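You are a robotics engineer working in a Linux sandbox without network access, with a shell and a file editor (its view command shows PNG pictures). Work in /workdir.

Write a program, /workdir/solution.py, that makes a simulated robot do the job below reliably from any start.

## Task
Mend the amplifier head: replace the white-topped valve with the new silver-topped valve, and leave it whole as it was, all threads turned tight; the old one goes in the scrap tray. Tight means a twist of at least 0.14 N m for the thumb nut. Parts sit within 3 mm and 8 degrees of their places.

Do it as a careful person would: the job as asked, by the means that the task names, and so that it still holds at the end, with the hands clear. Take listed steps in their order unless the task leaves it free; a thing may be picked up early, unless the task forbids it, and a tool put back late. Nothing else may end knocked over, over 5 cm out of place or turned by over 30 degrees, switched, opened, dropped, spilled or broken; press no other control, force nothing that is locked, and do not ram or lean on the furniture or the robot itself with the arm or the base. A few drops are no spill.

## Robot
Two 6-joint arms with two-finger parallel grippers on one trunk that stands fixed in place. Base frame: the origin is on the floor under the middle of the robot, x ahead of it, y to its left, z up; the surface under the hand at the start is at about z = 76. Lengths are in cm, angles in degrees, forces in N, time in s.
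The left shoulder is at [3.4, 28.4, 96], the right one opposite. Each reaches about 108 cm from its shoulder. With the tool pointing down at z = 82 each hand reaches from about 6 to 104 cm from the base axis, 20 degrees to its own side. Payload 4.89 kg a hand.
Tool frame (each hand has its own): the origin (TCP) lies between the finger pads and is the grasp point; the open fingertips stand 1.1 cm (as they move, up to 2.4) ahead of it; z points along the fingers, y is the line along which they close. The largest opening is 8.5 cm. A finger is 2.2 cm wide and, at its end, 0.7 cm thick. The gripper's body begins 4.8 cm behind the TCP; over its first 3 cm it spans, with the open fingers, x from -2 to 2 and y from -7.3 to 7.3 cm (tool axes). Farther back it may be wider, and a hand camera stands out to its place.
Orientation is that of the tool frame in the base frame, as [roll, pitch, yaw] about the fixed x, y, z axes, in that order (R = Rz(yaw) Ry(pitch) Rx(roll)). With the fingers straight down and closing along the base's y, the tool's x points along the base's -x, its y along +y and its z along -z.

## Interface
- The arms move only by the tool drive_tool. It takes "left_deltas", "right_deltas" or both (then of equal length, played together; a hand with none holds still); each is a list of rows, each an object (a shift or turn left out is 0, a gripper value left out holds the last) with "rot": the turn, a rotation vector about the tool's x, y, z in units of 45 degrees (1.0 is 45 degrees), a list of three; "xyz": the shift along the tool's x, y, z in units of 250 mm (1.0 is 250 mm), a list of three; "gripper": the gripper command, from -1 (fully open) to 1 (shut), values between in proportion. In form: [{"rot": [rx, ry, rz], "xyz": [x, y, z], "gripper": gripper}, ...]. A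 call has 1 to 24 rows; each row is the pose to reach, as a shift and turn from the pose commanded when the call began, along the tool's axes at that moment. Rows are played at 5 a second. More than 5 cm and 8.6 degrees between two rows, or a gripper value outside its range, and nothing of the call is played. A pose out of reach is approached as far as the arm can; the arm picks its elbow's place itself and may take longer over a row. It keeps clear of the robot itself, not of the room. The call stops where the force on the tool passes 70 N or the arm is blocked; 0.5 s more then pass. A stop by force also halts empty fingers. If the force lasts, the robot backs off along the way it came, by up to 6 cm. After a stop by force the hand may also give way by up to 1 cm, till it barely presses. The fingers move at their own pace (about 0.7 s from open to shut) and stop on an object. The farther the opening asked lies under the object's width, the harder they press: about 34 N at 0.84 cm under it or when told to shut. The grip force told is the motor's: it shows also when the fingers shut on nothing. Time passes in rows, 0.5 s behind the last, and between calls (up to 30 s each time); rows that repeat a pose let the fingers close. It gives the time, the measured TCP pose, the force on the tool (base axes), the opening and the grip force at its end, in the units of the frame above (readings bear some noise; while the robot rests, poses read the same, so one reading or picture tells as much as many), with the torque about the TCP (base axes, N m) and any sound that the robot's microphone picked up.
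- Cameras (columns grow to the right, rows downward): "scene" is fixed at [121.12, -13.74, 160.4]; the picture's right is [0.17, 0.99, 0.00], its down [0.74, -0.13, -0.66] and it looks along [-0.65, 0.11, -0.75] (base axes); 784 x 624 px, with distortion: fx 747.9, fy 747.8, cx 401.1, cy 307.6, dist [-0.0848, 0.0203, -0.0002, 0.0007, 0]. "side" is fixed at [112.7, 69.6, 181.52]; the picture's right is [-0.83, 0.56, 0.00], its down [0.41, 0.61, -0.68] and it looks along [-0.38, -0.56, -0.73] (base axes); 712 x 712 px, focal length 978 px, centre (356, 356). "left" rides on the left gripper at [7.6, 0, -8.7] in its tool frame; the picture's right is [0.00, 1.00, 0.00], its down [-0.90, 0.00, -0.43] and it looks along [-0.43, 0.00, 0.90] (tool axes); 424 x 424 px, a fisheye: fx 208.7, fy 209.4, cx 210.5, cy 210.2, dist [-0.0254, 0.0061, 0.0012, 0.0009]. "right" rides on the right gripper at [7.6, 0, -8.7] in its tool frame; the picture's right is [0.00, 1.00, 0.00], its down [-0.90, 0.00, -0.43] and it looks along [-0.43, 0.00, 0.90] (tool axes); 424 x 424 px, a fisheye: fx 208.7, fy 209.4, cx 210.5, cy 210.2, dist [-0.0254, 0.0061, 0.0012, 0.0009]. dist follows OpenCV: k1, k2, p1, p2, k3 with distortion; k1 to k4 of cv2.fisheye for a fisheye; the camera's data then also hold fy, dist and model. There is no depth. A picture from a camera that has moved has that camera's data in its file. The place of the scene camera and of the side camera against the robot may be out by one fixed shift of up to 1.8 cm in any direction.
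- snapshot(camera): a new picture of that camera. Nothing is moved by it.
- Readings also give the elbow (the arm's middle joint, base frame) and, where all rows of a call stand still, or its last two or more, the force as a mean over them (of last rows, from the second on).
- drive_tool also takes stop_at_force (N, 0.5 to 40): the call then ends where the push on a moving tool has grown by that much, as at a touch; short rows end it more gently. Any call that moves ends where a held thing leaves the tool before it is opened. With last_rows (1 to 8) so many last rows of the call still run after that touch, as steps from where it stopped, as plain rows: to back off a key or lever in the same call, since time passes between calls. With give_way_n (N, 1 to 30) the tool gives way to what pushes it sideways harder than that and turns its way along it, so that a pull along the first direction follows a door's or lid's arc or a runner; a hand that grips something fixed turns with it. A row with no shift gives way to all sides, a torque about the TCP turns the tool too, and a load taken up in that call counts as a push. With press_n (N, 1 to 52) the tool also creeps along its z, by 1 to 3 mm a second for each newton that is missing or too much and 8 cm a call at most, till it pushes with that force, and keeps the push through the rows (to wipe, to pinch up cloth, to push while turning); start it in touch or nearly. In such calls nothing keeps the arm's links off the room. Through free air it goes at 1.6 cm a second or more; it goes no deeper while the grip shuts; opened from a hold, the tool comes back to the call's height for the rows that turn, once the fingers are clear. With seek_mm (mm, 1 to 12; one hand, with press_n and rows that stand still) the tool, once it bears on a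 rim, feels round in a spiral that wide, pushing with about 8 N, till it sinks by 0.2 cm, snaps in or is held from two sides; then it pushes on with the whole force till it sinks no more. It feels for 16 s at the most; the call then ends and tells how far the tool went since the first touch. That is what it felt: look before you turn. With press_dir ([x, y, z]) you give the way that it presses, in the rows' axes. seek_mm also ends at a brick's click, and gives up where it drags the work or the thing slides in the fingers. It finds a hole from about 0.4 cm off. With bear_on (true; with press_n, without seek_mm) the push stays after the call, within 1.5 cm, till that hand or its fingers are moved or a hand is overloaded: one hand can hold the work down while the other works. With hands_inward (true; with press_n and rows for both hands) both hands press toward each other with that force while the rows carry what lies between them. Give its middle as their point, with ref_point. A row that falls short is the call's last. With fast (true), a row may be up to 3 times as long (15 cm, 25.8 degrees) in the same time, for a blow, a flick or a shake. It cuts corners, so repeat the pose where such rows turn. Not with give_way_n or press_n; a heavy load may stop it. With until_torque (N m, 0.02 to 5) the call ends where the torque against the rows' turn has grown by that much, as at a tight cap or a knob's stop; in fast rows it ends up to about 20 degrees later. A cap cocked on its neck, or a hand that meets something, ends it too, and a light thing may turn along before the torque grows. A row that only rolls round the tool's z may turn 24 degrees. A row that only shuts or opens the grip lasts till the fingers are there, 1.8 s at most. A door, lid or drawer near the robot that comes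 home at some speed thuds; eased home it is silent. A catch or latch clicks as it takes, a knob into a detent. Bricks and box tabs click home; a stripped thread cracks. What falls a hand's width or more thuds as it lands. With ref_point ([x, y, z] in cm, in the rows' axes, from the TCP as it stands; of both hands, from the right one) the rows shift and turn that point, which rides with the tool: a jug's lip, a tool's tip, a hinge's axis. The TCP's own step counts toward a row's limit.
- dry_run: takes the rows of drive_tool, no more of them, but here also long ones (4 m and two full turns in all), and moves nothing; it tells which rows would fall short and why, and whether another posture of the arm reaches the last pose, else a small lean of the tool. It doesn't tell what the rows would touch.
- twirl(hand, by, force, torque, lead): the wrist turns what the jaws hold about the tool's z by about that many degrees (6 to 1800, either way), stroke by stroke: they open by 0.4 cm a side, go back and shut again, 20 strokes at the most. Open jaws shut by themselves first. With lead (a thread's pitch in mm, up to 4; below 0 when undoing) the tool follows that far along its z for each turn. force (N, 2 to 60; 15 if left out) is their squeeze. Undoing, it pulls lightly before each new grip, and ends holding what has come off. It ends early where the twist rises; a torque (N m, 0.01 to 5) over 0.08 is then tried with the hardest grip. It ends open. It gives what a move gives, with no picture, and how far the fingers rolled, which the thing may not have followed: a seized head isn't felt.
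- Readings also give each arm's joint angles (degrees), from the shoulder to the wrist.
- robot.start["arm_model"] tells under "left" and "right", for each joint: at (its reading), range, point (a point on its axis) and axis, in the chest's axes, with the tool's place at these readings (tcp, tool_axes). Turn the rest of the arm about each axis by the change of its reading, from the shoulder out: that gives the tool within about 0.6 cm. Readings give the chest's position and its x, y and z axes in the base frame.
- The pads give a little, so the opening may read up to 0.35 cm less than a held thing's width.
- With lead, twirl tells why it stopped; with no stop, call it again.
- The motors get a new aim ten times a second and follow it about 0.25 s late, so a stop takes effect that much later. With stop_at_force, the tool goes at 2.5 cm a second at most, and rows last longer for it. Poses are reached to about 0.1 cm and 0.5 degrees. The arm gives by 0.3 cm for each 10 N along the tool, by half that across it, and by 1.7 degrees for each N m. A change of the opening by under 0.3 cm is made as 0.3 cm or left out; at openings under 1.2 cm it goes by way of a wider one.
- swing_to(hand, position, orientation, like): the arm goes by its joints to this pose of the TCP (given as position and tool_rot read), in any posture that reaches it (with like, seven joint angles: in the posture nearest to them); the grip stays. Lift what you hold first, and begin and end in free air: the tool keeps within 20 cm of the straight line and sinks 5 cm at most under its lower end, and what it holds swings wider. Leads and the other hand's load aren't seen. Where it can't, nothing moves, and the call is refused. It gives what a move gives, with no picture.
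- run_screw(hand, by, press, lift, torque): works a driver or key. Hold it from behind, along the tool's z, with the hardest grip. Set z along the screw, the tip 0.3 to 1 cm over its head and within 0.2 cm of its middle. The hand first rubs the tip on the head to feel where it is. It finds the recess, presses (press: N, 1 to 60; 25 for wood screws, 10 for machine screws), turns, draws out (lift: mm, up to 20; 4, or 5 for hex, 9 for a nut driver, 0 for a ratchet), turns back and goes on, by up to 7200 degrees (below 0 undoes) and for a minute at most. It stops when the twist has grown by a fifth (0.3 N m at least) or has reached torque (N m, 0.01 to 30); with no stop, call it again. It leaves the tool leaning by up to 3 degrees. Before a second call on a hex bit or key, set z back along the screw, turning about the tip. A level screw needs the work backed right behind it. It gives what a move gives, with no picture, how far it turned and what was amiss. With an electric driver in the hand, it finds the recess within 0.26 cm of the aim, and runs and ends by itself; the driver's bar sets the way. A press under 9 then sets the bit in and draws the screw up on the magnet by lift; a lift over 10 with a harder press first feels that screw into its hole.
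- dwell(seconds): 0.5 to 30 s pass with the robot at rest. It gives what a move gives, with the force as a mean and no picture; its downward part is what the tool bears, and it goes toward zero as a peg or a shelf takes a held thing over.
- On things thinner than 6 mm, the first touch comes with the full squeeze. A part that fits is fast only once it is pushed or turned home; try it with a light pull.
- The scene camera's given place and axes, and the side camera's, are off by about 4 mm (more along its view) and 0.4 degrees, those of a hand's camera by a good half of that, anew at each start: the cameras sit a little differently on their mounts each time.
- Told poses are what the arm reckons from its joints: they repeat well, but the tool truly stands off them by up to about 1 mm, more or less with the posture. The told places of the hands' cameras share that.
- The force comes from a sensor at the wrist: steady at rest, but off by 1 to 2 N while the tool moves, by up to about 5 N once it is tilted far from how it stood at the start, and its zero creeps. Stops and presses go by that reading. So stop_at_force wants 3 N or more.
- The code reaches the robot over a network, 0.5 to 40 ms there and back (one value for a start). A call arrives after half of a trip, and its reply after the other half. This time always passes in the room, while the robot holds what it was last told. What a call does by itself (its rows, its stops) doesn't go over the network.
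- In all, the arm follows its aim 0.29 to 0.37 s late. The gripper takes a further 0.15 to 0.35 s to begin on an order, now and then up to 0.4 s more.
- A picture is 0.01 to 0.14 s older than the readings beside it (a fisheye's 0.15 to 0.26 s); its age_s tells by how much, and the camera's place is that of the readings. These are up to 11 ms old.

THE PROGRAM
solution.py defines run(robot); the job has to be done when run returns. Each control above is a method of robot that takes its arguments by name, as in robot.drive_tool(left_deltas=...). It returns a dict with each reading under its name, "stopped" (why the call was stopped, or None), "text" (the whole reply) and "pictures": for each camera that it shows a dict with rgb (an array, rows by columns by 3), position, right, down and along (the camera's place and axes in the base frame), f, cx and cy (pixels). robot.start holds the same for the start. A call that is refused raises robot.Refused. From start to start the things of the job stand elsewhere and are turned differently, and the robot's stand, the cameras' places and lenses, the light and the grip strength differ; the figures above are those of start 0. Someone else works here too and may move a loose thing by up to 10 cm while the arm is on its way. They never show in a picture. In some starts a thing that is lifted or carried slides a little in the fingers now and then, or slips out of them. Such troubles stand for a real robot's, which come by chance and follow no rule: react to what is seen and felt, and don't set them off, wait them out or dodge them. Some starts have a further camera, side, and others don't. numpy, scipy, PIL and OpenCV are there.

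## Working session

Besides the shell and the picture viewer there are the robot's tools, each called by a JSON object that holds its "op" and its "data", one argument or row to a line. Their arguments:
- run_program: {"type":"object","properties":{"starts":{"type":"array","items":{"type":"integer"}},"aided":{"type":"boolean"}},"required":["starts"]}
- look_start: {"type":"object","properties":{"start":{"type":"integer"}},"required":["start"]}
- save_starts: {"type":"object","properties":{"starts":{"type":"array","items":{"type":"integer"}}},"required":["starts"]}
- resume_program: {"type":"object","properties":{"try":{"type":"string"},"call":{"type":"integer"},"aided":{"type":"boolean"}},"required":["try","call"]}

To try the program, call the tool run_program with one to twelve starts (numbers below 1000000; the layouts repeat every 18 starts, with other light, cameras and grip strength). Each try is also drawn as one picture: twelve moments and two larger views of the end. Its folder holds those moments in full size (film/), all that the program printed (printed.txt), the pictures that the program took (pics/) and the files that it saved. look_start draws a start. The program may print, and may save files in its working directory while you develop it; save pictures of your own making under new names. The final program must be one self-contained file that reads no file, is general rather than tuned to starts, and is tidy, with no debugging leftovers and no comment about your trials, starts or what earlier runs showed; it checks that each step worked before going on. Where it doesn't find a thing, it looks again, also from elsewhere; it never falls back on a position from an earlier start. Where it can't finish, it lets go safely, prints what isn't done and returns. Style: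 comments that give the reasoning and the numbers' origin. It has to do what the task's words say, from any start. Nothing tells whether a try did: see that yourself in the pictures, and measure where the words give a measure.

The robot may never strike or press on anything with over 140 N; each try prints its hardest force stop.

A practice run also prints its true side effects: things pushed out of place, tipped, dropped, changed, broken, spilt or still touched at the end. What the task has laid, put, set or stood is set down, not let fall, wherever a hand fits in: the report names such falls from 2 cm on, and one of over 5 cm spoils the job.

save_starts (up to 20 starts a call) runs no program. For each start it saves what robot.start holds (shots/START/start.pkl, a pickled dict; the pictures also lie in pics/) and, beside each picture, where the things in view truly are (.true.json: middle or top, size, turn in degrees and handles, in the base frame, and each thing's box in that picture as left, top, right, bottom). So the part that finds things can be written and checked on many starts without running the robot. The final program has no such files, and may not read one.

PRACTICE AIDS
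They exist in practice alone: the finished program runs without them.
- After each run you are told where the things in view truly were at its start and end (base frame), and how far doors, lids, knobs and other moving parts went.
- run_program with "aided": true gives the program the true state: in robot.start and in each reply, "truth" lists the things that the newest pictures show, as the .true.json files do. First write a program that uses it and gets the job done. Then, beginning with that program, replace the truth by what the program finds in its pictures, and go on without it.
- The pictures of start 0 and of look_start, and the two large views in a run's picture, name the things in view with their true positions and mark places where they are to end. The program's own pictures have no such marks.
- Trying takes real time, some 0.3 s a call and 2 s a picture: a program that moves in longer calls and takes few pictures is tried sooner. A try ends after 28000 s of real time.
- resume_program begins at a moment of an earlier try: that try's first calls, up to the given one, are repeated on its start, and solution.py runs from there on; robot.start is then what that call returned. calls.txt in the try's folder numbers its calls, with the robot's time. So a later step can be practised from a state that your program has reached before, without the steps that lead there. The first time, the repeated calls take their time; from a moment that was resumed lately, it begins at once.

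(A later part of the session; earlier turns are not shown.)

{"op": "run_program", "data": {
  "starts": [0,1,3,4],
  "aided": true
}}

```text
start 0: the program crashed; ended at 465 s after 217 calls; force stops 0; side effects: va nut1 is still touched; picture: runs/013_start0/film.png
truly, at the start (base frame, cm): valve cage middle [73.5, 0.0, 85.0], turned -90.0 degrees; silver-topped valve middle [73.5, 2.2, 84.2], turned -90.0 degrees; silver-topped valve middle [75.7, 27.7, 77.5], turned -65.0 degrees; thumb nut middle [73.5, 5.4, 89.5], turned -90.0 degrees; thumb nut middle [73.5, -5.4, 89.5], turned -90.0 degrees; white-topped valve middle [73.5, -2.2, 84.2], turned -90.0 degrees; scrap top [73.6, -27.0, 76.4], turned -98.0 degrees; scrap tray middle [73.6, -27.0, 77.4], turned -98.0 degrees; valve holder middle [74.7, 22.4, 77.0], turned -80.0 degrees; amp head middle [72.8, 0.0, 83.1], turned -90.0 degrees; cross screwdriver middle [90.0, -26.0, 77.5], turned -82.0 degrees
truly, at the end (base frame, cm): valve cage middle [73.5, 0.0, 85.0], turned -90.0 degrees; silver-topped valve middle [73.5, 2.2, 84.2], turned -90.0 degrees; silver-topped valve middle [75.0, 30.1, 80.0], turned -138.0 degrees; thumb nut middle [62.0, 11.0, 76.5], turned -125.0 degrees; thumb nut middle [72.0, -6.0, 91.9], turned -54.0 degrees; white-topped valve middle [73.5, -2.2, 84.2], turned -90.0 degrees; scrap top [73.6, -27.0, 76.4], turned -98.0 degrees; amp head middle [72.8, 0.0, 83.1], turned -90.0 degrees; sanding block middle [92.0, -3.0, 77.3], turned -20.0 degrees; scrap tray middle [73.6, -27.0, 77.4], turned -98.0 degrees; cross screwdriver middle [90.0, -26.0, 77.5], turned -82.0 degrees; valve holder middle [75.2, 20.5, 77.0], turned -80.0 degrees; flat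 screwdriver middle [95.5, -26.0, 77.5], turned -86.0 degrees; rosewood blank middle [102.0, 10.0, 76.3], turned -87.0 degrees; brass control plate middle [106.0, -10.0, 76.1], turned -70.0 degrees; pliers middle [103.8, -28.0, 76.8], turned 85.0 degrees
Traceback (most recent call last):
  File "solution.py", line 1214, in run
    job.work()
    ~~~~~~~~^^
  File "solution.py", line 1199, in work
    self.nut_off(i)
    ~~~~~~~~~~~~^^^
  File "solution.py", line 1017, in nut_off
    self.park(hand, f'nut {i}', NUT, 0, self.in_front(11.5, 11.5 * hand.side), 3.6)
    ~~~~~~~~~^^^^^^^^^^^^^^^^^^^^^^^^^^^^^^^^^^^^^^^^^^^^^^^^^^^^^^^^^^^^^^^^^^^^^^
  File "solution.py", line 853, in park
    self.set_down(hand, found[1], opening)
    ~~~~~~~~~~~~~^^^^^^^^^^^^^^^^^^^^^^^^^
  File "solution.py", line 832, in set_down
    self.carry(hand, pose.shifted(UP * 2.5))
    ~~~~~~~~~~^^^^^^^^^^^^^^^^^^^^^^^^^^^^^^
  File "solution.py", line 827, in carry
    hand.travel(goal, height=height)
    ~~~~~~~~~~~^^^^^^^^^^^^^^^^^^^^^
  File "solution.py", line 591, in travel
    stopped = self.follow(across + self.line(across[-1], goal, step), opening)
  File "solution.py", line 569, in follow
    stopped = self.play(poses[k:k + 24], opening, **options)
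  File "solution.py", line 547, in play
    stopped = self.read(self.robot.drive_tool(**{f'{self.name}_deltas': rows}, **options))['stopped']
                        ~~~~~~~~~~~~~~~~~~~~~^^^^^^^^^^^^^^^^^^^^^^^^^^^^^^^^^^^^^^^^^^^^
  File "solution.py", line 1235, in wrapped
    r = _g(**kw); _D['n'] += 1
Refused: row 1 steps farther than a row can; nothing moved

start 1: the program crashed; ended at 412 s after 176 calls; force stops 0; side effects: va nut1 is still touched; picture: runs/013_start1/film.png
truly, at the start (base frame, cm): valve cage middle [83.5, 5.0, 85.0], turned -90.0 degrees; silver-topped valve middle [83.5, 7.2, 84.2], turned -90.0 degrees; silver-topped valve middle [70.3, 24.6, 77.6], turned -163.0 degrees; thumb nut middle [83.5, 10.4, 89.5], turned -90.0 degrees; thumb nut middle [83.5, -0.4, 89.5], turned -90.0 degrees; white-topped valve middle [83.5, 2.8, 84.2], turned -90.0 degrees; scrap top [83.7, -19.8, 76.4], turned -55.0 degrees
truly, at the end (base frame, cm): valve cage middle [83.5, 5.0, 85.0], turned -90.0 degrees; silver-topped valve middle [83.5, 7.2, 84.2], turned -90.0 degrees; silver-topped valve middle [70.0, 24.0, 80.0], turned 112.0 degrees; thumb nut middle [73.1, 14.9, 76.5], turned -124.0 degrees; thumb nut middle [81.9, -1.0, 92.0], turned 82.0 degrees; white-topped valve middle [83.5, 2.8, 84.2], turned -90.0 degrees; scrap top [83.7, -19.8, 76.4], turned -55.0 degrees; amp head middle [82.8, 5.0, 83.1], turned -90.0 degrees; scrap tray middle [83.7, -19.8, 77.4], turned -55.0 degrees; sanding block middle [102.0, 2.0, 77.3], turned -20.0 degrees; cross screwdriver middle [100.0, -21.0, 77.5], turned -82.0 degrees; flat screwdriver middle [105.5, -21.0, 77.5], turned -86.0 degrees; valve holder middle [78.3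, 29.1, 77.0], turned -85.0 degrees; rosewood blank middle [112.0, 15.0, 76.3], turned -87.0 degrees; pliers middle [113.8, -23.0, 76.8], turned 85.0 degrees; brass slide middle [123.0, 2.0, 79.0], turned -90.0 degrees
Traceback (most recent call last):
  File "solution.py", line 1214, in run
    job.work()
    ~~~~~~~~^^
  File "solution.py", line 1199, in work
    self.nut_off(i)
    ~~~~~~~~~~~~^^^
  File "solution.py", line 1017, in nut_off
    self.park(hand, f'nut {i}', NUT, 0, self.in_front(11.5, 11.5 * hand.side), 3.6)
    ~~~~~~~~~^^^^^^^^^^^^^^^^^^^^^^^^^^^^^^^^^^^^^^^^^^^^^^^^^^^^^^^^^^^^^^^^^^^^^^
  File "solution.py", line 853, in park
    self.set_down(hand, found[1], opening)
    ~~~~~~~~~~~~~^^^^^^^^^^^^^^^^^^^^^^^^^
  File "solution.py", line 832, in set_down
    self.carry(hand, pose.shifted(UP * 2.5))
    ~~~~~~~~~~^^^^^^^^^^^^^^^^^^^^^^^^^^^^^^
  File "solution.py", line 827, in carry
    hand.travel(goal, height=height)
    ~~~~~~~~~~~^^^^^^^^^^^^^^^^^^^^^
  File "solution.py", line 591, in travel
    stopped = self.follow(across + self.line(across[-1], goal, step), opening)
  File "solution.py", line 569, in follow
    stopped = self.play(poses[k:k + 24], opening, **options)
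  File "solution.py", line 547, in play
    stopped = self.read(self.robot.drive_tool(**{f'{self.name}_deltas': rows}, **options))['stopped']
                        ~~~~~~~~~~~~~~~~~~~~~^^^^^^^^^^^^^^^^^^^^^^^^^^^^^^^^^^^^^^^^^^^^
  File "solution.py", line 1235, in wrapped
    r = _g(**kw); _D['n'] += 1
Refused: row 1 steps farther than a row can; nothing moved

start 3: the program crashed; ended at 402 s after 175 calls; force stops 0; side effects: va nut1 is still touched; picture: runs/013_start3/film.png
truly, at the start (base frame, cm): valve cage middle [68.5, -5.0, 85.0], turned -90.0 degrees; silver-topped valve middle [68.5, -2.8, 84.2], turned -90.0 degrees; silver-topped valve middle [69.5, 27.1, 77.6], turned 137.0 degrees; thumb nut middle [68.5, 0.4, 89.5], turned -90.0 degrees; thumb nut middle [68.5, -10.4, 89.5], turned -90.0 degrees; white-topped valve middle [68.5, -7.2, 84.2], turned -90.0 degrees; scrap top [71.0, -32.5, 76.4], turned -73.0 degrees; scrap tray middle [71.0, -32.5, 77.4], turned -73.0 degrees; valve holder middle [69.0, 18.5, 77.0], turned -90.0 degrees; cross screwdriver middle [85.0, -31.0, 77.5], turned -82.0 degrees; amp head middle [67.8, -5.0, 83.1], turned -90.0 degrees; flat screwdriver middle [90.5, -31.0, 77.5], turned -86.0 degrees
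truly, at the end (base frame, cm): valve cage middle [68.5, -5.0, 85.0], turned -90.0 degrees; silver-topped valve middle [68.5, -2.8, 84.2], turned -90.0 degrees; silver-topped valve middle [69.1, 27.0, 80.0], turned -65.0 degrees; thumb nut middle [57.1, 7.0, 76.5], turned -112.0 degrees; thumb nut middle [67.2, -10.9, 92.0], turned 78.0 degrees; white-topped valve middle [68.5, -7.2, 84.2], turned -90.0 degrees; scrap top [71.0, -32.5, 76.4], turned -73.0 degrees; amp head middle [67.8, -5.0, 83.1], turned -90.0 degrees; sanding block middle [87.0, -8.0, 77.3], turned -20.0 degrees; scrap tray middle [71.0, -32.5, 77.4], turned -73.0 degrees; cross screwdriver middle [85.0, -31.0, 77.5], turned -82.0 degrees; valve holder middle [69.0, 18.5, 77.0], turned -90.0 degrees; flat screwdriver middle [90.5, -31.0, 77.5], turned -86.0 degrees; rosewood blank middle [97.0, 5.0, 76.3], turned -87.0 degrees; brass control plate middle [101.0, -15.0, 76.1], turned -70.0 degrees; pliers middle [98.8, -33.0, 76.8], turned 85.0 degrees
Traceback (most recent call last):
  File "solution.py", line 1214, in run
    job.work()
    ~~~~~~~~^^
  File "solution.py", line 1199, in work
    self.nut_off(i)
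    ~~~~~~~~~~~~^^^
  File "solution.py", line 1017, in nut_off
    self.park(hand, f'nut {i}', NUT, 0, self.in_front(11.5, 11.5 * hand.side), 3.6)
    ~~~~~~~~~^^^^^^^^^^^^^^^^^^^^^^^^^^^^^^^^^^^^^^^^^^^^^^^^^^^^^^^^^^^^^^^^^^^^^^
  File "solution.py", line 853, in park
    self.set_down(hand, found[1], opening)
    ~~~~~~~~~~~~~^^^^^^^^^^^^^^^^^^^^^^^^^
  File "solution.py", line 832, in set_down
    self.carry(hand, pose.shifted(UP * 2.5))
    ~~~~~~~~~~^^^^^^^^^^^^^^^^^^^^^^^^^^^^^^
  File "solution.py", line 827, in carry
    hand.travel(goal, height=height)
    ~~~~~~~~~~~^^^^^^^^^^^^^^^^^^^^^
  File "solution.py", line 591, in travel
    stopped = self.follow(across + self.line(across[-1], goal, step), opening)
  File "solution.py", line 569, in follow
    stopped = self.play(poses[k:k + 24], opening, **options)
  File "solution.py", line 547, in play
    stopped = self.read(self.robot.drive_tool(**{f'{self.name}_deltas': rows}, **options))['stopped']
                        ~~~~~~~~~~~~~~~~~~~~~^^^^^^^^^^^^^^^^^^^^^^^^^^^^^^^^^^^^^^^^^^^^
  File "solution.py", line 1235, in wrapped
    r = _g(**kw); _D['n'] += 1
Refused: row 1 steps farther than a row can; nothing moved

start 4: the program crashed; ended at 463 s after 198 calls; force stops 0; side effects: va nut1 is still touched; picture: runs/013_start4/film.png
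truly, at the start (base frame, cm): valve cage middle [53.5, 0.0, 85.0], turned -90.0 degrees; silver-topped valve middle [53.5, 2.2, 84.2], turned -90.0 degrees; silver-topped valve middle [58.0, 30.4, 77.6], turned -127.0 degrees; thumb nut middle [53.5, 5.4, 89.5], turned -90.0 degrees; thumb nut middle [53.5, -5.4, 89.5], turned -90.0 degrees; white-topped valve middle [53.5, -2.2, 84.2], turned -90.0 degrees; scrap top [48.2, -28.1, 76.4], turned -63.0 degrees; valve holder middle [54.0, 23.5, 77.0], turned -90.0 degrees; amp head middle [52.8, 0.0, 83.1], turned -90.0 degrees; scrap tray middle [48.2, -28.1, 77.4], turned -63.0 degrees; cross screwdriver middle [70.0, -26.0, 77.5], turned -82.0 degrees; buffing cloth middle [75.3, 37.8, 76.3], its own corners [[64.6, 47.5, 76.3], [65.4, 27.8, 76.3], [85.3, 28.5, 76.3], [84.5, 48.2, 76.3]], 100% lying open
truly, at the end (base frame, cm): valve cage middle [53.5, 0.0, 85.0], turned -90.0 degrees; silver-topped valve middle [53.5, 2.2, 84.2], turned -90.0 degrees; silver-topped valve middle [58.0, 32.0, 80.0], turned -75.0 degrees; thumb nut middle [42.0, 12.1, 76.5], turned -113.0 degrees; thumb nut middle [52.1, -5.9, 91.8], turned 42.0 degrees; white-topped valve middle [53.5, -2.2, 84.2], turned -90.0 degrees; scrap top [48.2, -28.1, 76.4], turned -63.0 degrees; amp head middle [52.8, 0.0, 83.1], turned -90.0 degrees; sanding block middle [72.0, -3.0, 77.3], turned -20.0 degrees; scrap tray middle [48.2, -28.1, 77.4], turned -63.0 degrees; cross screwdriver middle [70.0, -26.0, 77.5], turned -82.0 degrees; valve holder middle [54.0, 23.5, 77.0], turned -90.0 degrees; flat screwdriver middle [75.5, -26.0, 77.5], turned -86.0 degrees; rosewood blank middle [82.0, 10.0, 76.3], turned -87.0 degrees; brass control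 plate middle [86.0, -10.0, 76.1], turned -70.0 degrees; guitar pick middle [68.1, 60.8, 76.1], turned 60.0 degrees
Traceback (most recent call last):
  File "solution.py", line 1214, in run
    job.work()
    ~~~~~~~~^^
  File "solution.py", line 1199, in work
    self.nut_off(i)
    ~~~~~~~~~~~~^^^
  File "solution.py", line 1017, in nut_off
    self.park(hand, f'nut {i}', NUT, 0, self.in_front(11.5, 11.5 * hand.side), 3.6)
    ~~~~~~~~~^^^^^^^^^^^^^^^^^^^^^^^^^^^^^^^^^^^^^^^^^^^^^^^^^^^^^^^^^^^^^^^^^^^^^^
  File "solution.py", line 853, in park
    self.set_down(hand, found[1], opening)
    ~~~~~~~~~~~~~^^^^^^^^^^^^^^^^^^^^^^^^^
  File "solution.py", line 832, in set_down
    self.carry(hand, pose.shifted(UP * 2.5))
    ~~~~~~~~~~^^^^^^^^^^^^^^^^^^^^^^^^^^^^^^
  File "solution.py", line 827, in carry
    hand.travel(goal, height=height)
    ~~~~~~~~~~~^^^^^^^^^^^^^^^^^^^^^
  File "solution.py", line 591, in travel
    stopped = self.follow(across + self.line(across[-1], goal, step), opening)
  File "solution.py", line 569, in follow
    stopped = self.play(poses[k:k + 24], opening, **options)
  File "solution.py", line 547, in play
    stopped = self.read(self.robot.drive_tool(**{f'{self.name}_deltas': rows}, **options))['stopped']
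                        ~~~~~~~~~~~~~~~~~~~~~^^^^^^^^^^^^^^^^^^^^^^^^^^^^^^^^^^^^^^^^^^^^
  File "solution.py", line 1235, in wrapped
    r = _g(**kw); _D['n'] += 1
Refused: row 1 steps farther than a row can; nothing moved
```

```bash
cd /workdir; grep '^[*!]' runs/013_start0/log.txt | cut -c1-260 | head -60; tail -8 runs/013_start0/log.txt | cut -c1-250; tail -3 runs/013_start0/calls.txt | cut -c1-300
```

```text
*19 [27] mount right [-0.16 -0.05  0.11 -0.1   0.32  0.24] [[73.33 -5.43 90.11]
*42 [64] mount left [-0.1  -0.19  0.22  0.04 -0.15 -0.03] [[73.61 -5.45 90.12]
*52 [76] find new valve (([75.92 27.77 76.  ] 13.00 0.75) ([53.12 17.08 76.  ] 272.46 0.37) ([53.13 17.05 76.  ] 272.27 0.35) ([73.63 27.15 76.  ] 0.00 0.63) ([76.45 27.94 76.  ] 0.00 0.53))
*58 [83] confirm (([75.85 27.77 76.  ] 12.31 0.78) ([75.64 27.74 76.  ] 12.01 0.76))
*58 [83]   truth new valve [75.75 27.76 76.  ] 12.16 (([75.7 27.7 77.5] -65.00 92))
*61 [86] take holder [74.81 22.18 76.  ] 10.38 -> [74.83 22.31 76.  ] 10.13 0.83
*61 [86]   truth holder [74.83 22.31 76.  ] 10.13 (([74.7 22.4 77. ] -80.00 0))
*72 [104] find new valve (([75.88 27.7  76.  ] 12.94 0.76) ([53.24 21.36 76.  ] 272.41 0.35) ([73.67 27.26 76.  ] 0.00 0.67) ([76.66 28.23 76.  ] 0.00 0.55))
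*78 [111] confirm (([75.88 27.73 76.  ] 12.63 0.77) ([75.64 27.68 76.  ] 12.94 0.76))
*78 [111]   truth new valve [75.76 27.71 76.  ] 12.79 (([75.7 27.7 77.5] -68.00 92))
*81 [117] take new valve [75.76 27.71 76.  ] 12.79 -> [75.97 27.84 76.  ] 12.70 0.68
*81 [117]   truth new valve [75.97 27.84 76.  ] 12.70 (([75.7 27.7 77.5] -68.00 92))
*88 [131] set down at [ 0.03  0.05 -0.03]
*95 [139] find new valve (([74.98 29.7  76.  ] 42.41 0.76) ([53.2 20.  76. ] 87.95 0.37) ([53.21 22.   76.  ] 271.91 0.35) ([72.77 28.67 76.  ] 0.00 0.52))
*101 [146] confirm (([74.94 29.73 76.  ] 42.44 0.79) ([74.72 29.7  76.  ] 42.90 0.77))
*101 [146]   truth new valve [74.83 29.72 76.  ] 42.67 (([74.7 29.8 77.5] -33.00 92))
*104 [153] take new valve [74.83 29.72 76.  ] 42.67 -> [75.03 30.16 76.  ] 48.22 0.71
*104 [153]   truth new valve [75.03 30.16 76.  ] 48.22 (([74.7 29.8 77.5] -33.00 92))
*111 [169] set down at [-0.01  0.03  0.52]
*118 [178] find new valve (([74.25 29.7  76.  ] 9.45 0.40) ([53.25 20.18 76.  ] 88.00 0.36) ([53.24 22.26 76.  ] 272.33 0.35) ([75.22 30.01 76.  ] 0.00 0.68))
*124 [185] confirm (([75.19 30.07 76.  ] 0.00 0.68) ([75.01 30.08 76.  ] 0.00 0.66))
*124 [185]   truth new valve [75.1  30.07 76.  ] 0.00 (([75.  30.1 80. ] -138.00 0))
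*128 [194] nut felt 92.44
!133 [209] l [73.45  5.44 91.56] o=None w=3.29 gf=0.1 f=[ 0.3 -1.   0.3] m=0.03 by=-120 lead=-1.00 force=15 fingers rolled=-120.00 strokes=2 
!164 [307] l [73.48  5.33 92.57] o=None w=2.17 gf=33.7 f=[ 0.3 -0.6 -0.5] m=0.02 by=-900 lead=-1.00 force=15 fingers rolled=-360.00 strokes=3 it has come off its thread and is still held
*168 [319] set down at [ 0.04 -0.07 -0.06]
*177 [336] nut felt 92.45
!182 [351] r [73.49 -5.45 91.55] o=None w=3.29 gf=0.0 f=[ 0.2 -0.7  0.3] m=-0.01 by=-120 lead=-1.00 force=15 fingers rolled=-120.00 strokes=2 
!213 [461] r [73.44 -5.38 92.65] o=None w=2.05 gf=34.2 f=[-0.5 -0.3 -1.4] m=0.01 by=-900 lead=-1.00 force=15 fingers rolled=-520.00 strokes=4 it has come off its thread and is still held
 209 [407] r 1x [73.33 -5.43 91.97] 168 0 err [-0.03  0.04 -0.05] o=None w=3.19 gf=0.0 f=[-0.2 -0.3 -0.3] m=0.01  right joints allow a turn about the tool's z of=(350.00 0.00) 
 210 [410] r 14x [73.33 -5.43 91.97] -132 0 err [-0.11  0.19 -0.09] o=None w=3.25 gf=0.0 f=[ 0.2  0.5 -0.4] m=0.0  right joints allow a turn about the tool's z of=(50.00 -300.00) 
 211 [412] r 2x [73.33 -5.43 91.97] -132 0 err [ 0.1   0.12 -0.07] o=1.9000000000000001 w=2.17 gf=7.2 f=[ 6.3 -1.3 -0.4] m=-0.02  right joints allow a turn about the tool's z of=(50.00 -300.00) 
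 212 [416] r 14x [73.33 -5.43 92.05] 168 0 err [-0.06  0.05 -0.04] o=None w=2.05 gf=3.3 f=[ 0.  -4.   0.1] m=-0.04 until_torque=0.08 right joints allow a turn about the tool's z of=(350.00 0.00) 
!213 [461] r [73.44 -5.38 92.65] o=None w=2.05 gf=34.2 f=[-0.5 -0.3 -1.4] m=0.01 by=-900 lead=-1.00 force=15 fingers rolled=-520.00 strokes=4 it has come off its thread and is still held
 214 [462] r 2x [73.44 -5.38 92.65] -186 0 err [ 0.    0.   -0.01] o=0.0 w=2.05 gf=33.3 f=[-0.6 -0.3 -1.5] m=0.01  right joints allow a turn about the tool's z of=(330.00 -20.00) 
 215 [464] r 3x [73.33 -5.43 93.95] -186 0 err [-0.04 -0.01  0.03] o=None w=2.05 gf=33.0 f=[ 0.  -0.3 -0.8] m=-0.03  right joints allow a turn about the tool's z of=(330.00 -20.00) 
 216 [465] r 24x [ 63.27 -11.27  93.95] -21 0 err [8.68 5.3  0.  ] o=None w=2.05 gf=33.7 f=[-0.3 -0.2 -0.3] m=-0.01  right hand out of reach, approached as far as the arm can=row 4 (row 4: joint 6 at its end (1 is at the shoulder); short by 0.6 cm an
214 462.3 s drive_tool
215 463.5 s drive_tool
216 465.0 s drive_tool
```

```bash
cd /workdir; wc -l src/*; cat src/p1_head.py; cat dev/build.sh
```

```text
   36 src/dbg.py
  158 src/p1_head.py
  267 src/p2_vision.py
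  202 src/p3_hand.py
  591 src/p4_job.py
 1254 total
"""Swap the amplifier head's white-topped valve for the new silver-topped one.

Order of work: both thumb nuts off, cage off, old valve into the scrap tray, new valve stood
upright and pushed home, cage on, both nuts on and tight.

Only the hand cameras are used. They err together with the tool they ride on, and the error of
their mounts is worked out at the start by looking at the nuts from several sides. Heights and
seats are settled by touch. Units: cm, degrees, N, N m; base frame unless noted.
"""
import copy
import itertools
from dataclasses import dataclass, replace

import cv2
import numpy as np
from scipy import ndimage, optimize
from scipy.spatial.transform import Rotation

TABLE = 76.0              # the bench top, as the task gives it

# The parts' measures (heights in the base frame, with the parts in their places).
DECK_TOP = TABLE + 5.0
CAGE_LENGTH, CAGE_WIDTH, CAGE_HEIGHT = 13.4, 5.6, 8.0
CAGE_TOP = DECK_TOP + CAGE_HEIGHT
NUT_RADIUS, NUT_HEIGHT = 1.1, 1.1
NUT_TOP = CAGE_TOP + NUT_HEIGHT
STUD_TOP = TABLE + 14.2
STUD_OFFSET = 5.4         # studs and sockets lie on the amp's long axis, so far from its middle
SOCKET_OFFSET = 2.2
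VALVE_LENGTH, GLASS_RADIUS, BASE_RADIUS, PINS_RADIUS = 8.0, 1.4, 1.6, 0.95
VALVE_TOP = TABLE + 12.2
THREAD_PITCH_MM = 1.0

UP = np.array([0.0, 0.0, 1.0])


class Trouble(Exception):
    """A step could not be done."""


class Lost(Trouble):
    """A thing is not in the fingers, or not where it was seen."""


# ------------------------------------------------------------------------------------ geometry

def turn(axis, degrees):
    return Rotation.from_euler(axis, degrees, degrees=True).as_matrix()


def heading(degrees):
    """The level unit vector with this bearing."""
    return np.array([np.cos(np.radians(degrees)), np.sin(np.radians(degrees)), 0.0])


def bearing(vector):
    return float(np.degrees(np.arctan2(vector[1], vector[0])))


def wrap(degrees, period=360.0):
    return (degrees + period / 2) % period - period / 2


def at_height(point, z):
    return np.array([point[0], point[1], z], float)


def gap(a, b):
    """The level distance between two points."""
    return float(np.hypot(a[0] - b[0], a[1] - b[1]))


def lathe(*profile):
    """Points on a body of revolution about z, from (radius, height) pairs."""
    a = np.linspace(0, 2 * np.pi, 24, endpoint=False)
    return np.vstack([np.c_[r * np.cos(a), r * np.sin(a), np.full(a.size, h)] for r, h in profile])


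def block(length, width, low, high):
    """Points along the long edges of a box."""
    return np.array([[x * length / 2, y * width / 2, z]
                     for x in np.linspace(-1, 1, 7) for y in (-1, 1) for z in (low, high)])


@dataclass(frozen=True, eq=False)
class Shape:
    """A body as a union of convex parts. Its origin is on its foot, x runs along it."""
    parts: list
    period: float         # it looks the same after this turn about the vertical; 0 if round

    @property
    def points(self):
        return np.vstack(self.parts)


@dataclass(frozen=True)
class Thing:
    shape: Shape
    place: np.ndarray
    yaw: float = 0.0
    score: float = 0.0    # how well its outline fitted the picture, at most 1

    def parts(self):
        rotation = turn('z', self.yaw)
        return [part @ rotation.T + self.place for part in self.shape.parts]

    def distance(self, points):
        """How far points are from the boxes round this thing's parts."""
        local = (points - self.place) @ turn('z', self.yaw)
        return np.min([np.linalg.norm(local - local.clip(part.min(axis=0), part.max(axis=0)), axis=-1)
                       for part in self.shape.parts], axis=0)


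@dataclass(frozen=True)
class Pose:
    """A pose of the tool. At yaw 0 and lean 0 it points down with its camera toward the robot.

    A lean tips it about the line along which the fingers close, the wrist going toward the yaw's
    heading. The yaw is not wrapped, so that it also tells which way round the wrist is wound.
    """
    place: np.ndarray
    yaw: float = 0.0
    lean: float = 0.0

    @property
    def axes(self):
        return turn('z', self.yaw) @ np.diag([-1.0, 1.0, -1.0]) @ turn('y', self.lean)

    def shifted(self, shift):
        return replace(self, place=self.place + shift)

    def at(self, z):
        return replace(self, place=at_height(self.place, z))

    def back(self, distance):
        """Drawn back along the fingers."""
        return self.shifted(-distance * self.axes[:, 2])

    def toward(self, other, share):
        return Pose(*(a + (b - a) * share for a, b in
                      ((self.place, other.place), (self.yaw, other.yaw), (self.lean, other.lean))))


STANDING_VALVE = Shape([lathe((PINS_RADIUS, 0.0), (PINS_RADIUS, 1.0)),
                        lathe((BASE_RADIUS, 1.0), (BASE_RADIUS, 2.9)),
                        lathe((GLASS_RADIUS, 2.9), (GLASS_RADIUS, 7.0), (1.15, 7.6), (0.6, 7.95))], 0)
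# Lying, it rests on its base and its thinner glass: the top (+x) dips by 2 degrees.
VALVE_DIP, LYING_AXIS_HEIGHT = 2.0, 1.55
LYING_VALVE = Shape([(part - UP * VALVE_LENGTH / 2) @ turn('y', 90 + VALVE_DIP).T + UP * LYING_AXIS_HEIGHT
                     for part in STANDING_VALVE.parts], 360)
NUT = Shape([lathe((NUT_RADIUS, 0.0), (NUT_RADIUS, NUT_HEIGHT))], 0)
CAGE = Shape([block(CAGE_LENGTH, CAGE_WIDTH, 0.0, CAGE_HEIGHT)], 180)
HOLDER = Shape([block(7.0, 7.0, 0.0, 2.0)], 90)
TRAY = Shape([block(14.0, 11.0, 0.0, 2.8)], 180)
# About the cage's middle: the chassis (wide enough for the knobs, on whichever side they are),
# the transformers, and the row of valves and studs.
AMP = Shape([block(26.0, 14.4, 0.0, 5.0), block(26.0, 7.0, 0.0, 10.0), block(11.6, 3.2, 0.0, 14.2)], 180)

#!/bin/bash
# build.sh dev|final
cd /workdir
if [ "$1" = final ]; then cat src/p[1-4]*.py | grep -v '#dbg' > solution.py; else cat src/p[1-4]*.py src/dbg.py $2 > solution.py; fi
python3 -m py_compile solution.py && wc -l solution.py
```

```bash
cd /workdir; cat src/p2_vision.py
```

```text
# -------------------------------------------------------------------------------------- vision

class View:
    """A picture of a hand camera, with the camera's pose and lens."""

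    def __init__(self, picture):
        self.picture = picture
        self.position = np.array(picture['position'], float)
        self.axes = np.array([picture['right'], picture['down'], picture['along']], float).T
        smooth = cv2.GaussianBlur(picture['rgb'].astype(np.float32), (0, 0), 0.6)     # takes out the grain
        # Exposure differs from picture to picture: scale it so that the bench's wood has a chroma of 100.
        hue, chroma, _ = tints(smooth[::4, ::4].copy())
        wood = chroma[(np.abs(hue - 25) < 10) & (chroma > 40)]
        self.rgb = smooth * 100 / (np.percentile(wood, 70) if wood.size > 100 else 100)

    def mounted(self, error):
        """This view with its told pose corrected: a shift and a turn (degrees) in the camera's axes."""
        view = copy.copy(self)
        view.position = self.position + self.axes @ error[:3]
        view.axes = self.axes @ Rotation.from_rotvec(error[3:], degrees=True).as_matrix()
        return view

    def angles(self, points):
        """Fisheye picture coordinates of points, in focal lengths from the centre."""
        x, y, z = np.moveaxis((np.asarray(points, float) - self.position) @ self.axes, -1, 0)
        r = np.hypot(x, y) + 1e-9
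        theta = np.arctan2(r, z)
        scale = theta * np.polyval([*self.picture['dist'][::-1], 1.0], theta ** 2) / r
        return x * scale, y * scale

    def sees(self, points):
        """Whether points lie in the picture and clear of the open gripper that fills its foot."""
        a, b = self.angles(points)
        between_fingers = (np.abs(a) < 0.27) & (b < 0.55)
        return (np.maximum(np.abs(a), np.abs(b)) < 0.99) & (np.hypot(a, b) < 1.08) & ((b < 0.13) | between_fingers)

    def colours(self, points):
        """The colours at a two-dimensional array of points."""
        a, b = self.angles(points)
        p = self.picture
        return cv2.remap(self.rgb, (p['cx'] + p['f'] * a).astype(np.float32),
                         (p['cy'] + p['fy'] * b).astype(np.float32), cv2.INTER_CUBIC).clip(0, None)

    def cast(self, points, z):
        """Where the sight lines through points meet the level plane at z."""
        rays = points - self.position
        return self.position + rays * ((z - self.position[2]) / np.minimum(rays[..., 2:], -1e-3))


class Patch:
    """A square of a level plane, cut into cells: rows run along x, columns along y."""

    def __init__(self, centre, half, cell):
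        self.centre, self.cell, self.n = np.asarray(centre, float), cell, int(np.ceil(half / cell))
        steps = np.arange(-self.n, self.n + 1) * cell
        x, y = np.meshgrid(steps, steps, indexing='ij')
        self.points = self.centre + np.dstack([x, y, np.zeros_like(x)])

    def point(self, row, column):
        return self.centre + np.array([row - self.n, column - self.n, 0.0]) * self.cell

    def cover(self, parts, view=None):
        """The cells that convex parts hide from a view, or without one that they stand over."""
        size = 2 * self.n + 1
        mask = np.zeros((3 * size, 3 * size), np.uint8)                # drawn finer, for true edges
        for part in parts:
            flat = part if view is None else view.cast(part, self.centre[2])
            cells = np.clip((flat - self.centre)[:, 1::-1] / self.cell + self.n, -2000, 2000)
            cv2.fillConvexPoly(mask, cv2.convexHull(np.round(3 * cells + 1).astype(np.int32)), 255)
        return cv2.resize(mask, (size, size), interpolation=cv2.INTER_AREA).astype(np.float32) / 255


def ramp(value, no, yes):
    """-1 at no, 1 at yes and in proportion between."""
    return np.clip(2 * (value - no) / (yes - no) - 1, -1, 1)


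def tints(rgb):
    """Hue (degrees, -180 to 180), chroma (largest less smallest channel) and value (the largest)."""
    hue, _, value = np.moveaxis(cv2.cvtColor(rgb, cv2.COLOR_RGB2HSV), -1, 0)
    return wrap(hue), np.ptp(rgb, axis=-1), value


# Each colour test gives -1 (no) to 1 (yes). Its limits lie between these typical colours:
#            bench   deck   tray   holder  brass   floor   cage, valve
#   hue        25      3     52      45      38      35
#   chroma    100     90    150      80    40-150    30      under 20
#   value     150    120    210     210    60-220    65      30-100

def is_red(rgb):
    hue, chroma, _ = tints(rgb)
    return np.minimum(ramp(np.abs(hue), 16, 9), ramp(chroma, 20, 40))


def is_yellow(rgb):
    hue, chroma, _ = tints(rgb)
    return np.minimum(ramp(np.abs(hue - 55), 21, 14), ramp(chroma, 45, 70))


def is_pale(rgb):
    hue, chroma, value = tints(rgb)
    return np.minimum.reduce([ramp(np.abs(hue - 55), 25, 19), ramp(chroma / (value + 1), 0.72, 0.6),
                              ramp(value, 90, 130)])


def is_grey(rgb):
    _, chroma, value = tints(rgb)
    return np.minimum(ramp(chroma, 60, 20), np.maximum(ramp(value, 170, 130), ramp(chroma, 30, 15)))


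def is_brass(rgb):
    hue, chroma, value = tints(rgb)
    return np.minimum(ramp(np.abs(hue - 50), 23, 15), ramp(chroma / (value + 15), 0.3, 0.5))


def is_bench(rgb):
    hue, chroma, _ = tints(rgb)
    return np.minimum(ramp(np.abs(hue - 25), 14, 10), ramp(chroma, 42, 56))


def evidence(view, patch, colour, hidden=()):
    """A colour test over a patch; 0 (no telling) where the gripper or a known thing is in the way."""
    seen = view.sees(patch.points).astype(np.float32)
    for thing in hidden:
        seen *= 1 - patch.cover(thing.parts(), view)
    return (colour(view.colours(patch.points)) * seen).astype(np.float32)


def vertex(before, peak, after):
    """Where the parabola through three even samples peaks, in steps from the middle one."""
    return float(np.clip((before - after) / (2 * min(before - 2 * peak + after, -1e-9)), -0.5, 0.5))


def match_outline(view, guess, colour, reach, turns, cell, hidden):
    """Slide and turn a thing's outline till it has the colour just inside and none just outside."""
    height = guess.shape.points[:, 2].mean()
    centre = guess.place + UP * height
    outline = view.cast(np.vstack(guess.parts()), centre[2]) - centre
    rim_width = 3.5 * cell
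    stencil = Patch(centre, np.hypot(outline[:, 0], outline[:, 1]).max() + 2.5 * rim_width, cell)
    slack = int(np.ceil(reach / cell))
    picture = evidence(view, Patch(centre, (stencil.n + slack - 0.5) * cell, cell), colour, hidden)
    scores = []
    for change in turns:
        mask = stencil.cover(replace(guess, yaw=guess.yaw + change).parts(), view)
        rim = cv2.GaussianBlur(mask, (0, 0), 0.8) - cv2.GaussianBlur(mask, (0, 0), rim_width / cell)
        scores.append(cv2.matchTemplate(picture, rim / np.abs(rim).sum(), cv2.TM_CCORR))
    scores = np.array(scores)
    best = np.unravel_index(scores.argmax(), scores.shape)
    fine = np.array(best, float)
    for axis, i in enumerate(best):
        if 0 < i < scores.shape[axis] - 1:
            fine[axis] += vertex(*(scores[best[:axis] + (i + k,) + best[axis + 1:]] for k in (-1, 0, 1)))
    shift = np.array([fine[1] - slack, fine[2] - slack, 0.0]) * cell
    change = np.interp(fine[0], np.arange(len(turns)), turns)
    return Thing(guess.shape, guess.place + shift, guess.yaw + change, float(scores[best]))


def fit(view, guess, colour, reach=3.0, hidden=()):
    """The thing that lies within reach of a guess, turned any way: first roughly, then finely."""
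    period = guess.shape.period
    rough = match_outline(view, guess, colour, reach, np.arange(0, max(period, 1), 7.5), 0.2, hidden)
    fine = match_outline(view, rough, colour, 0.6, np.arange(-8, 9, 2) if period else [0], 0.08, hidden)
    return replace(fine, score=rough.score)              # the rough score depends less on the sharpness


def search(view, shape, colour, around, half, hidden=(), floor=TABLE, most=6):
    """Fits of a shape at the spots of a patch that show most of its colour, the best first."""
    size = np.ptp(shape.points, axis=0)
    patch = Patch(at_height(around, floor + shape.points[:, 2].mean()), half, 0.3)
    share = cv2.GaussianBlur(evidence(view, patch, colour, hidden).clip(0, 1), (0, 0), size[1] / 3 / patch.cell)
    # Taking off a wider blur keeps spots of the thing's size and drops large areas such as the floor.
    spots = share - cv2.GaussianBlur(share, (0, 0), size[0] / 2 / patch.cell)
    peaks = np.argwhere((spots == ndimage.maximum_filter(spots, int(size[0] / patch.cell))) & (spots > 0.08))
    peaks = sorted(peaks, key=lambda peak: -spots[tuple(peak)])[:most]
    fits = [fit(view, Thing(shape, at_height(patch.point(*peak), floor)), colour, size[0] / 3, hidden) for peak in peaks]
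    return sorted(fits, key=lambda thing: -thing.score)


def find_deck(view):
    """The middle of the largest red area at the height of the amp's deck, or None."""
    patch = Patch([65.0, 0.0, DECK_TOP], 45, 0.5)        # all that the hands can reach
    red = evidence(view, patch, is_red) > 0
    labels, count = ndimage.label(ndimage.binary_closing(red, iterations=3))
    if not count:
        return None
    largest = labels == 1 + np.bincount(labels.ravel())[1:].argmax()
    if largest.sum() * patch.cell ** 2 < 40:             # a seventh of the deck; more than any red tool
        return None
    return patch.point(*cv2.minAreaRect(np.argwhere(largest).astype(np.float32))[0])


def fit_disc(view, guess, radius, reach):
    """The middle of a level disc near guess, and the colour step that shows all round its edge."""
    a = np.linspace(0, 2 * np.pi, 48, endpoint=False)
    spokes = np.c_[np.cos(a), np.sin(a), np.zeros(a.size)]
    centre = np.asarray(guess, float)
    for half, cell in ((reach, 0.08), (0.1, 0.015)):
        centres = Patch(centre, half, cell).points.reshape(-1, 1, 3)
        inner, outer = (view.colours(centres + spokes * (radius + d)) for d in (-0.07, 0.07))
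        # The root keeps a few strong edges from outweighing a weak but whole circle.
        steps = np.sqrt(np.linalg.norm(inner - outer, axis=-1) / (inner + outer + 10).sum(axis=-1))
        best = steps.mean(axis=1).argmax()
        centre = centres[best, 0]
    return centre, float(np.percentile(steps[best], 30) ** 2)


def find_nut_pair(view, around):
    """The tops of the two nuts on the cage, known by their distance apart; None if not seen."""
    nuts = [nut for nut in search(view, NUT, is_brass, around, 14, floor=CAGE_TOP, most=10) if nut.score > 0.3]
    pairs = [(a, b) for a, b in itertools.combinations(nuts, 2) if abs(gap(a.place, b.place) - 2 * STUD_OFFSET) < 0.7]
    if not pairs:
        return None
    best = max(pairs, key=lambda pair: pair[0].score + pair[1].score)
    return sorted((at_height(nut.place, NUT_TOP) for nut in best), key=lambda top: top[1])


def solve_mount(pictures, nuts):
    """The camera's mount error and the nuts' places that make the views of the nuts agree.

    Returns both and the disagreement left (cm). A turn of the wrist takes the camera's error
    round with it while the nuts stay, and that tells the two apart.
    """
    sightings = []
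    for picture in pictures:
        view = View(picture)
        for i, nut in enumerate(nuts):
            if view.sees(nut + lathe((NUT_RADIUS + 0.5, 0.0))).all():
                centre, step = fit_disc(view, nut, NUT_RADIUS, 0.9)
                if step > 0.03:
                    sightings.append((view, i, np.array(view.angles(centre))))

    def misses(x):
        tops = x[6:].reshape(2, 3)
        return np.array([(np.array(view.mounted(x[:6]).angles(tops[i])) - seen) * np.linalg.norm(tops[i] - view.position)
                         for view, i, seen in sightings])

    def residuals(x):
        tops = x[6:].reshape(2, 3)
        # Each by its likely size: a sighting 0.02 cm (far-off ones count for less); the mount and
        # the told heights as the task gives them.
        scaled = misses(x).ravel() / 0.02
        return np.r_[scaled / (1 + (scaled / 3) ** 2) ** 0.25, x[:6] / [0.25, 0.25, 0.45, 0.25, 0.25, 0.25],
                     (tops[:, 2].mean() - NUT_TOP) / 0.1, (tops[0, 2] - tops[1, 2]) / 0.03,
                     (gap(*tops) - 2 * STUD_OFFSET) / 0.02]

    if len(sightings) < 5 or len({i for _, i, _ in sightings}) < 2:
        raise Trouble('the nuts are not seen well enough')
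    x = optimize.least_squares(residuals, np.r_[np.zeros(6), np.ravel(nuts)]).x
    return x[:6], x[6:].reshape(2, 3), np.linalg.norm(misses(x), axis=1)


def top_end_first(view, valve):
    """A lying valve with its yaw toward its top: the glass is lighter than the black base."""
    ahead, aside = heading(valve.yaw), heading(valve.yaw + 90)
    along, across = np.meshgrid(np.linspace(1.4, 2.3, 6), np.linspace(-0.6, 0.6, 7))
    skin = valve.place + UP * (LYING_AXIS_HEIGHT + 1.0) + across[..., None] * aside
    front, back = (np.median(view.colours(skin + sign * along[..., None] * ahead)) for sign in (1, -1))
    return valve if front > back else replace(valve, yaw=valve.yaw + 180)


def whiteness(view, top):
    """The brightness that most of a valve's dome reaches; a silvered one is dark but for its glints."""
    dome = view.colours(Patch(top - UP * 0.5, 0.6, 0.1).points)
    return float(np.percentile(dome.min(axis=-1), 30))
```

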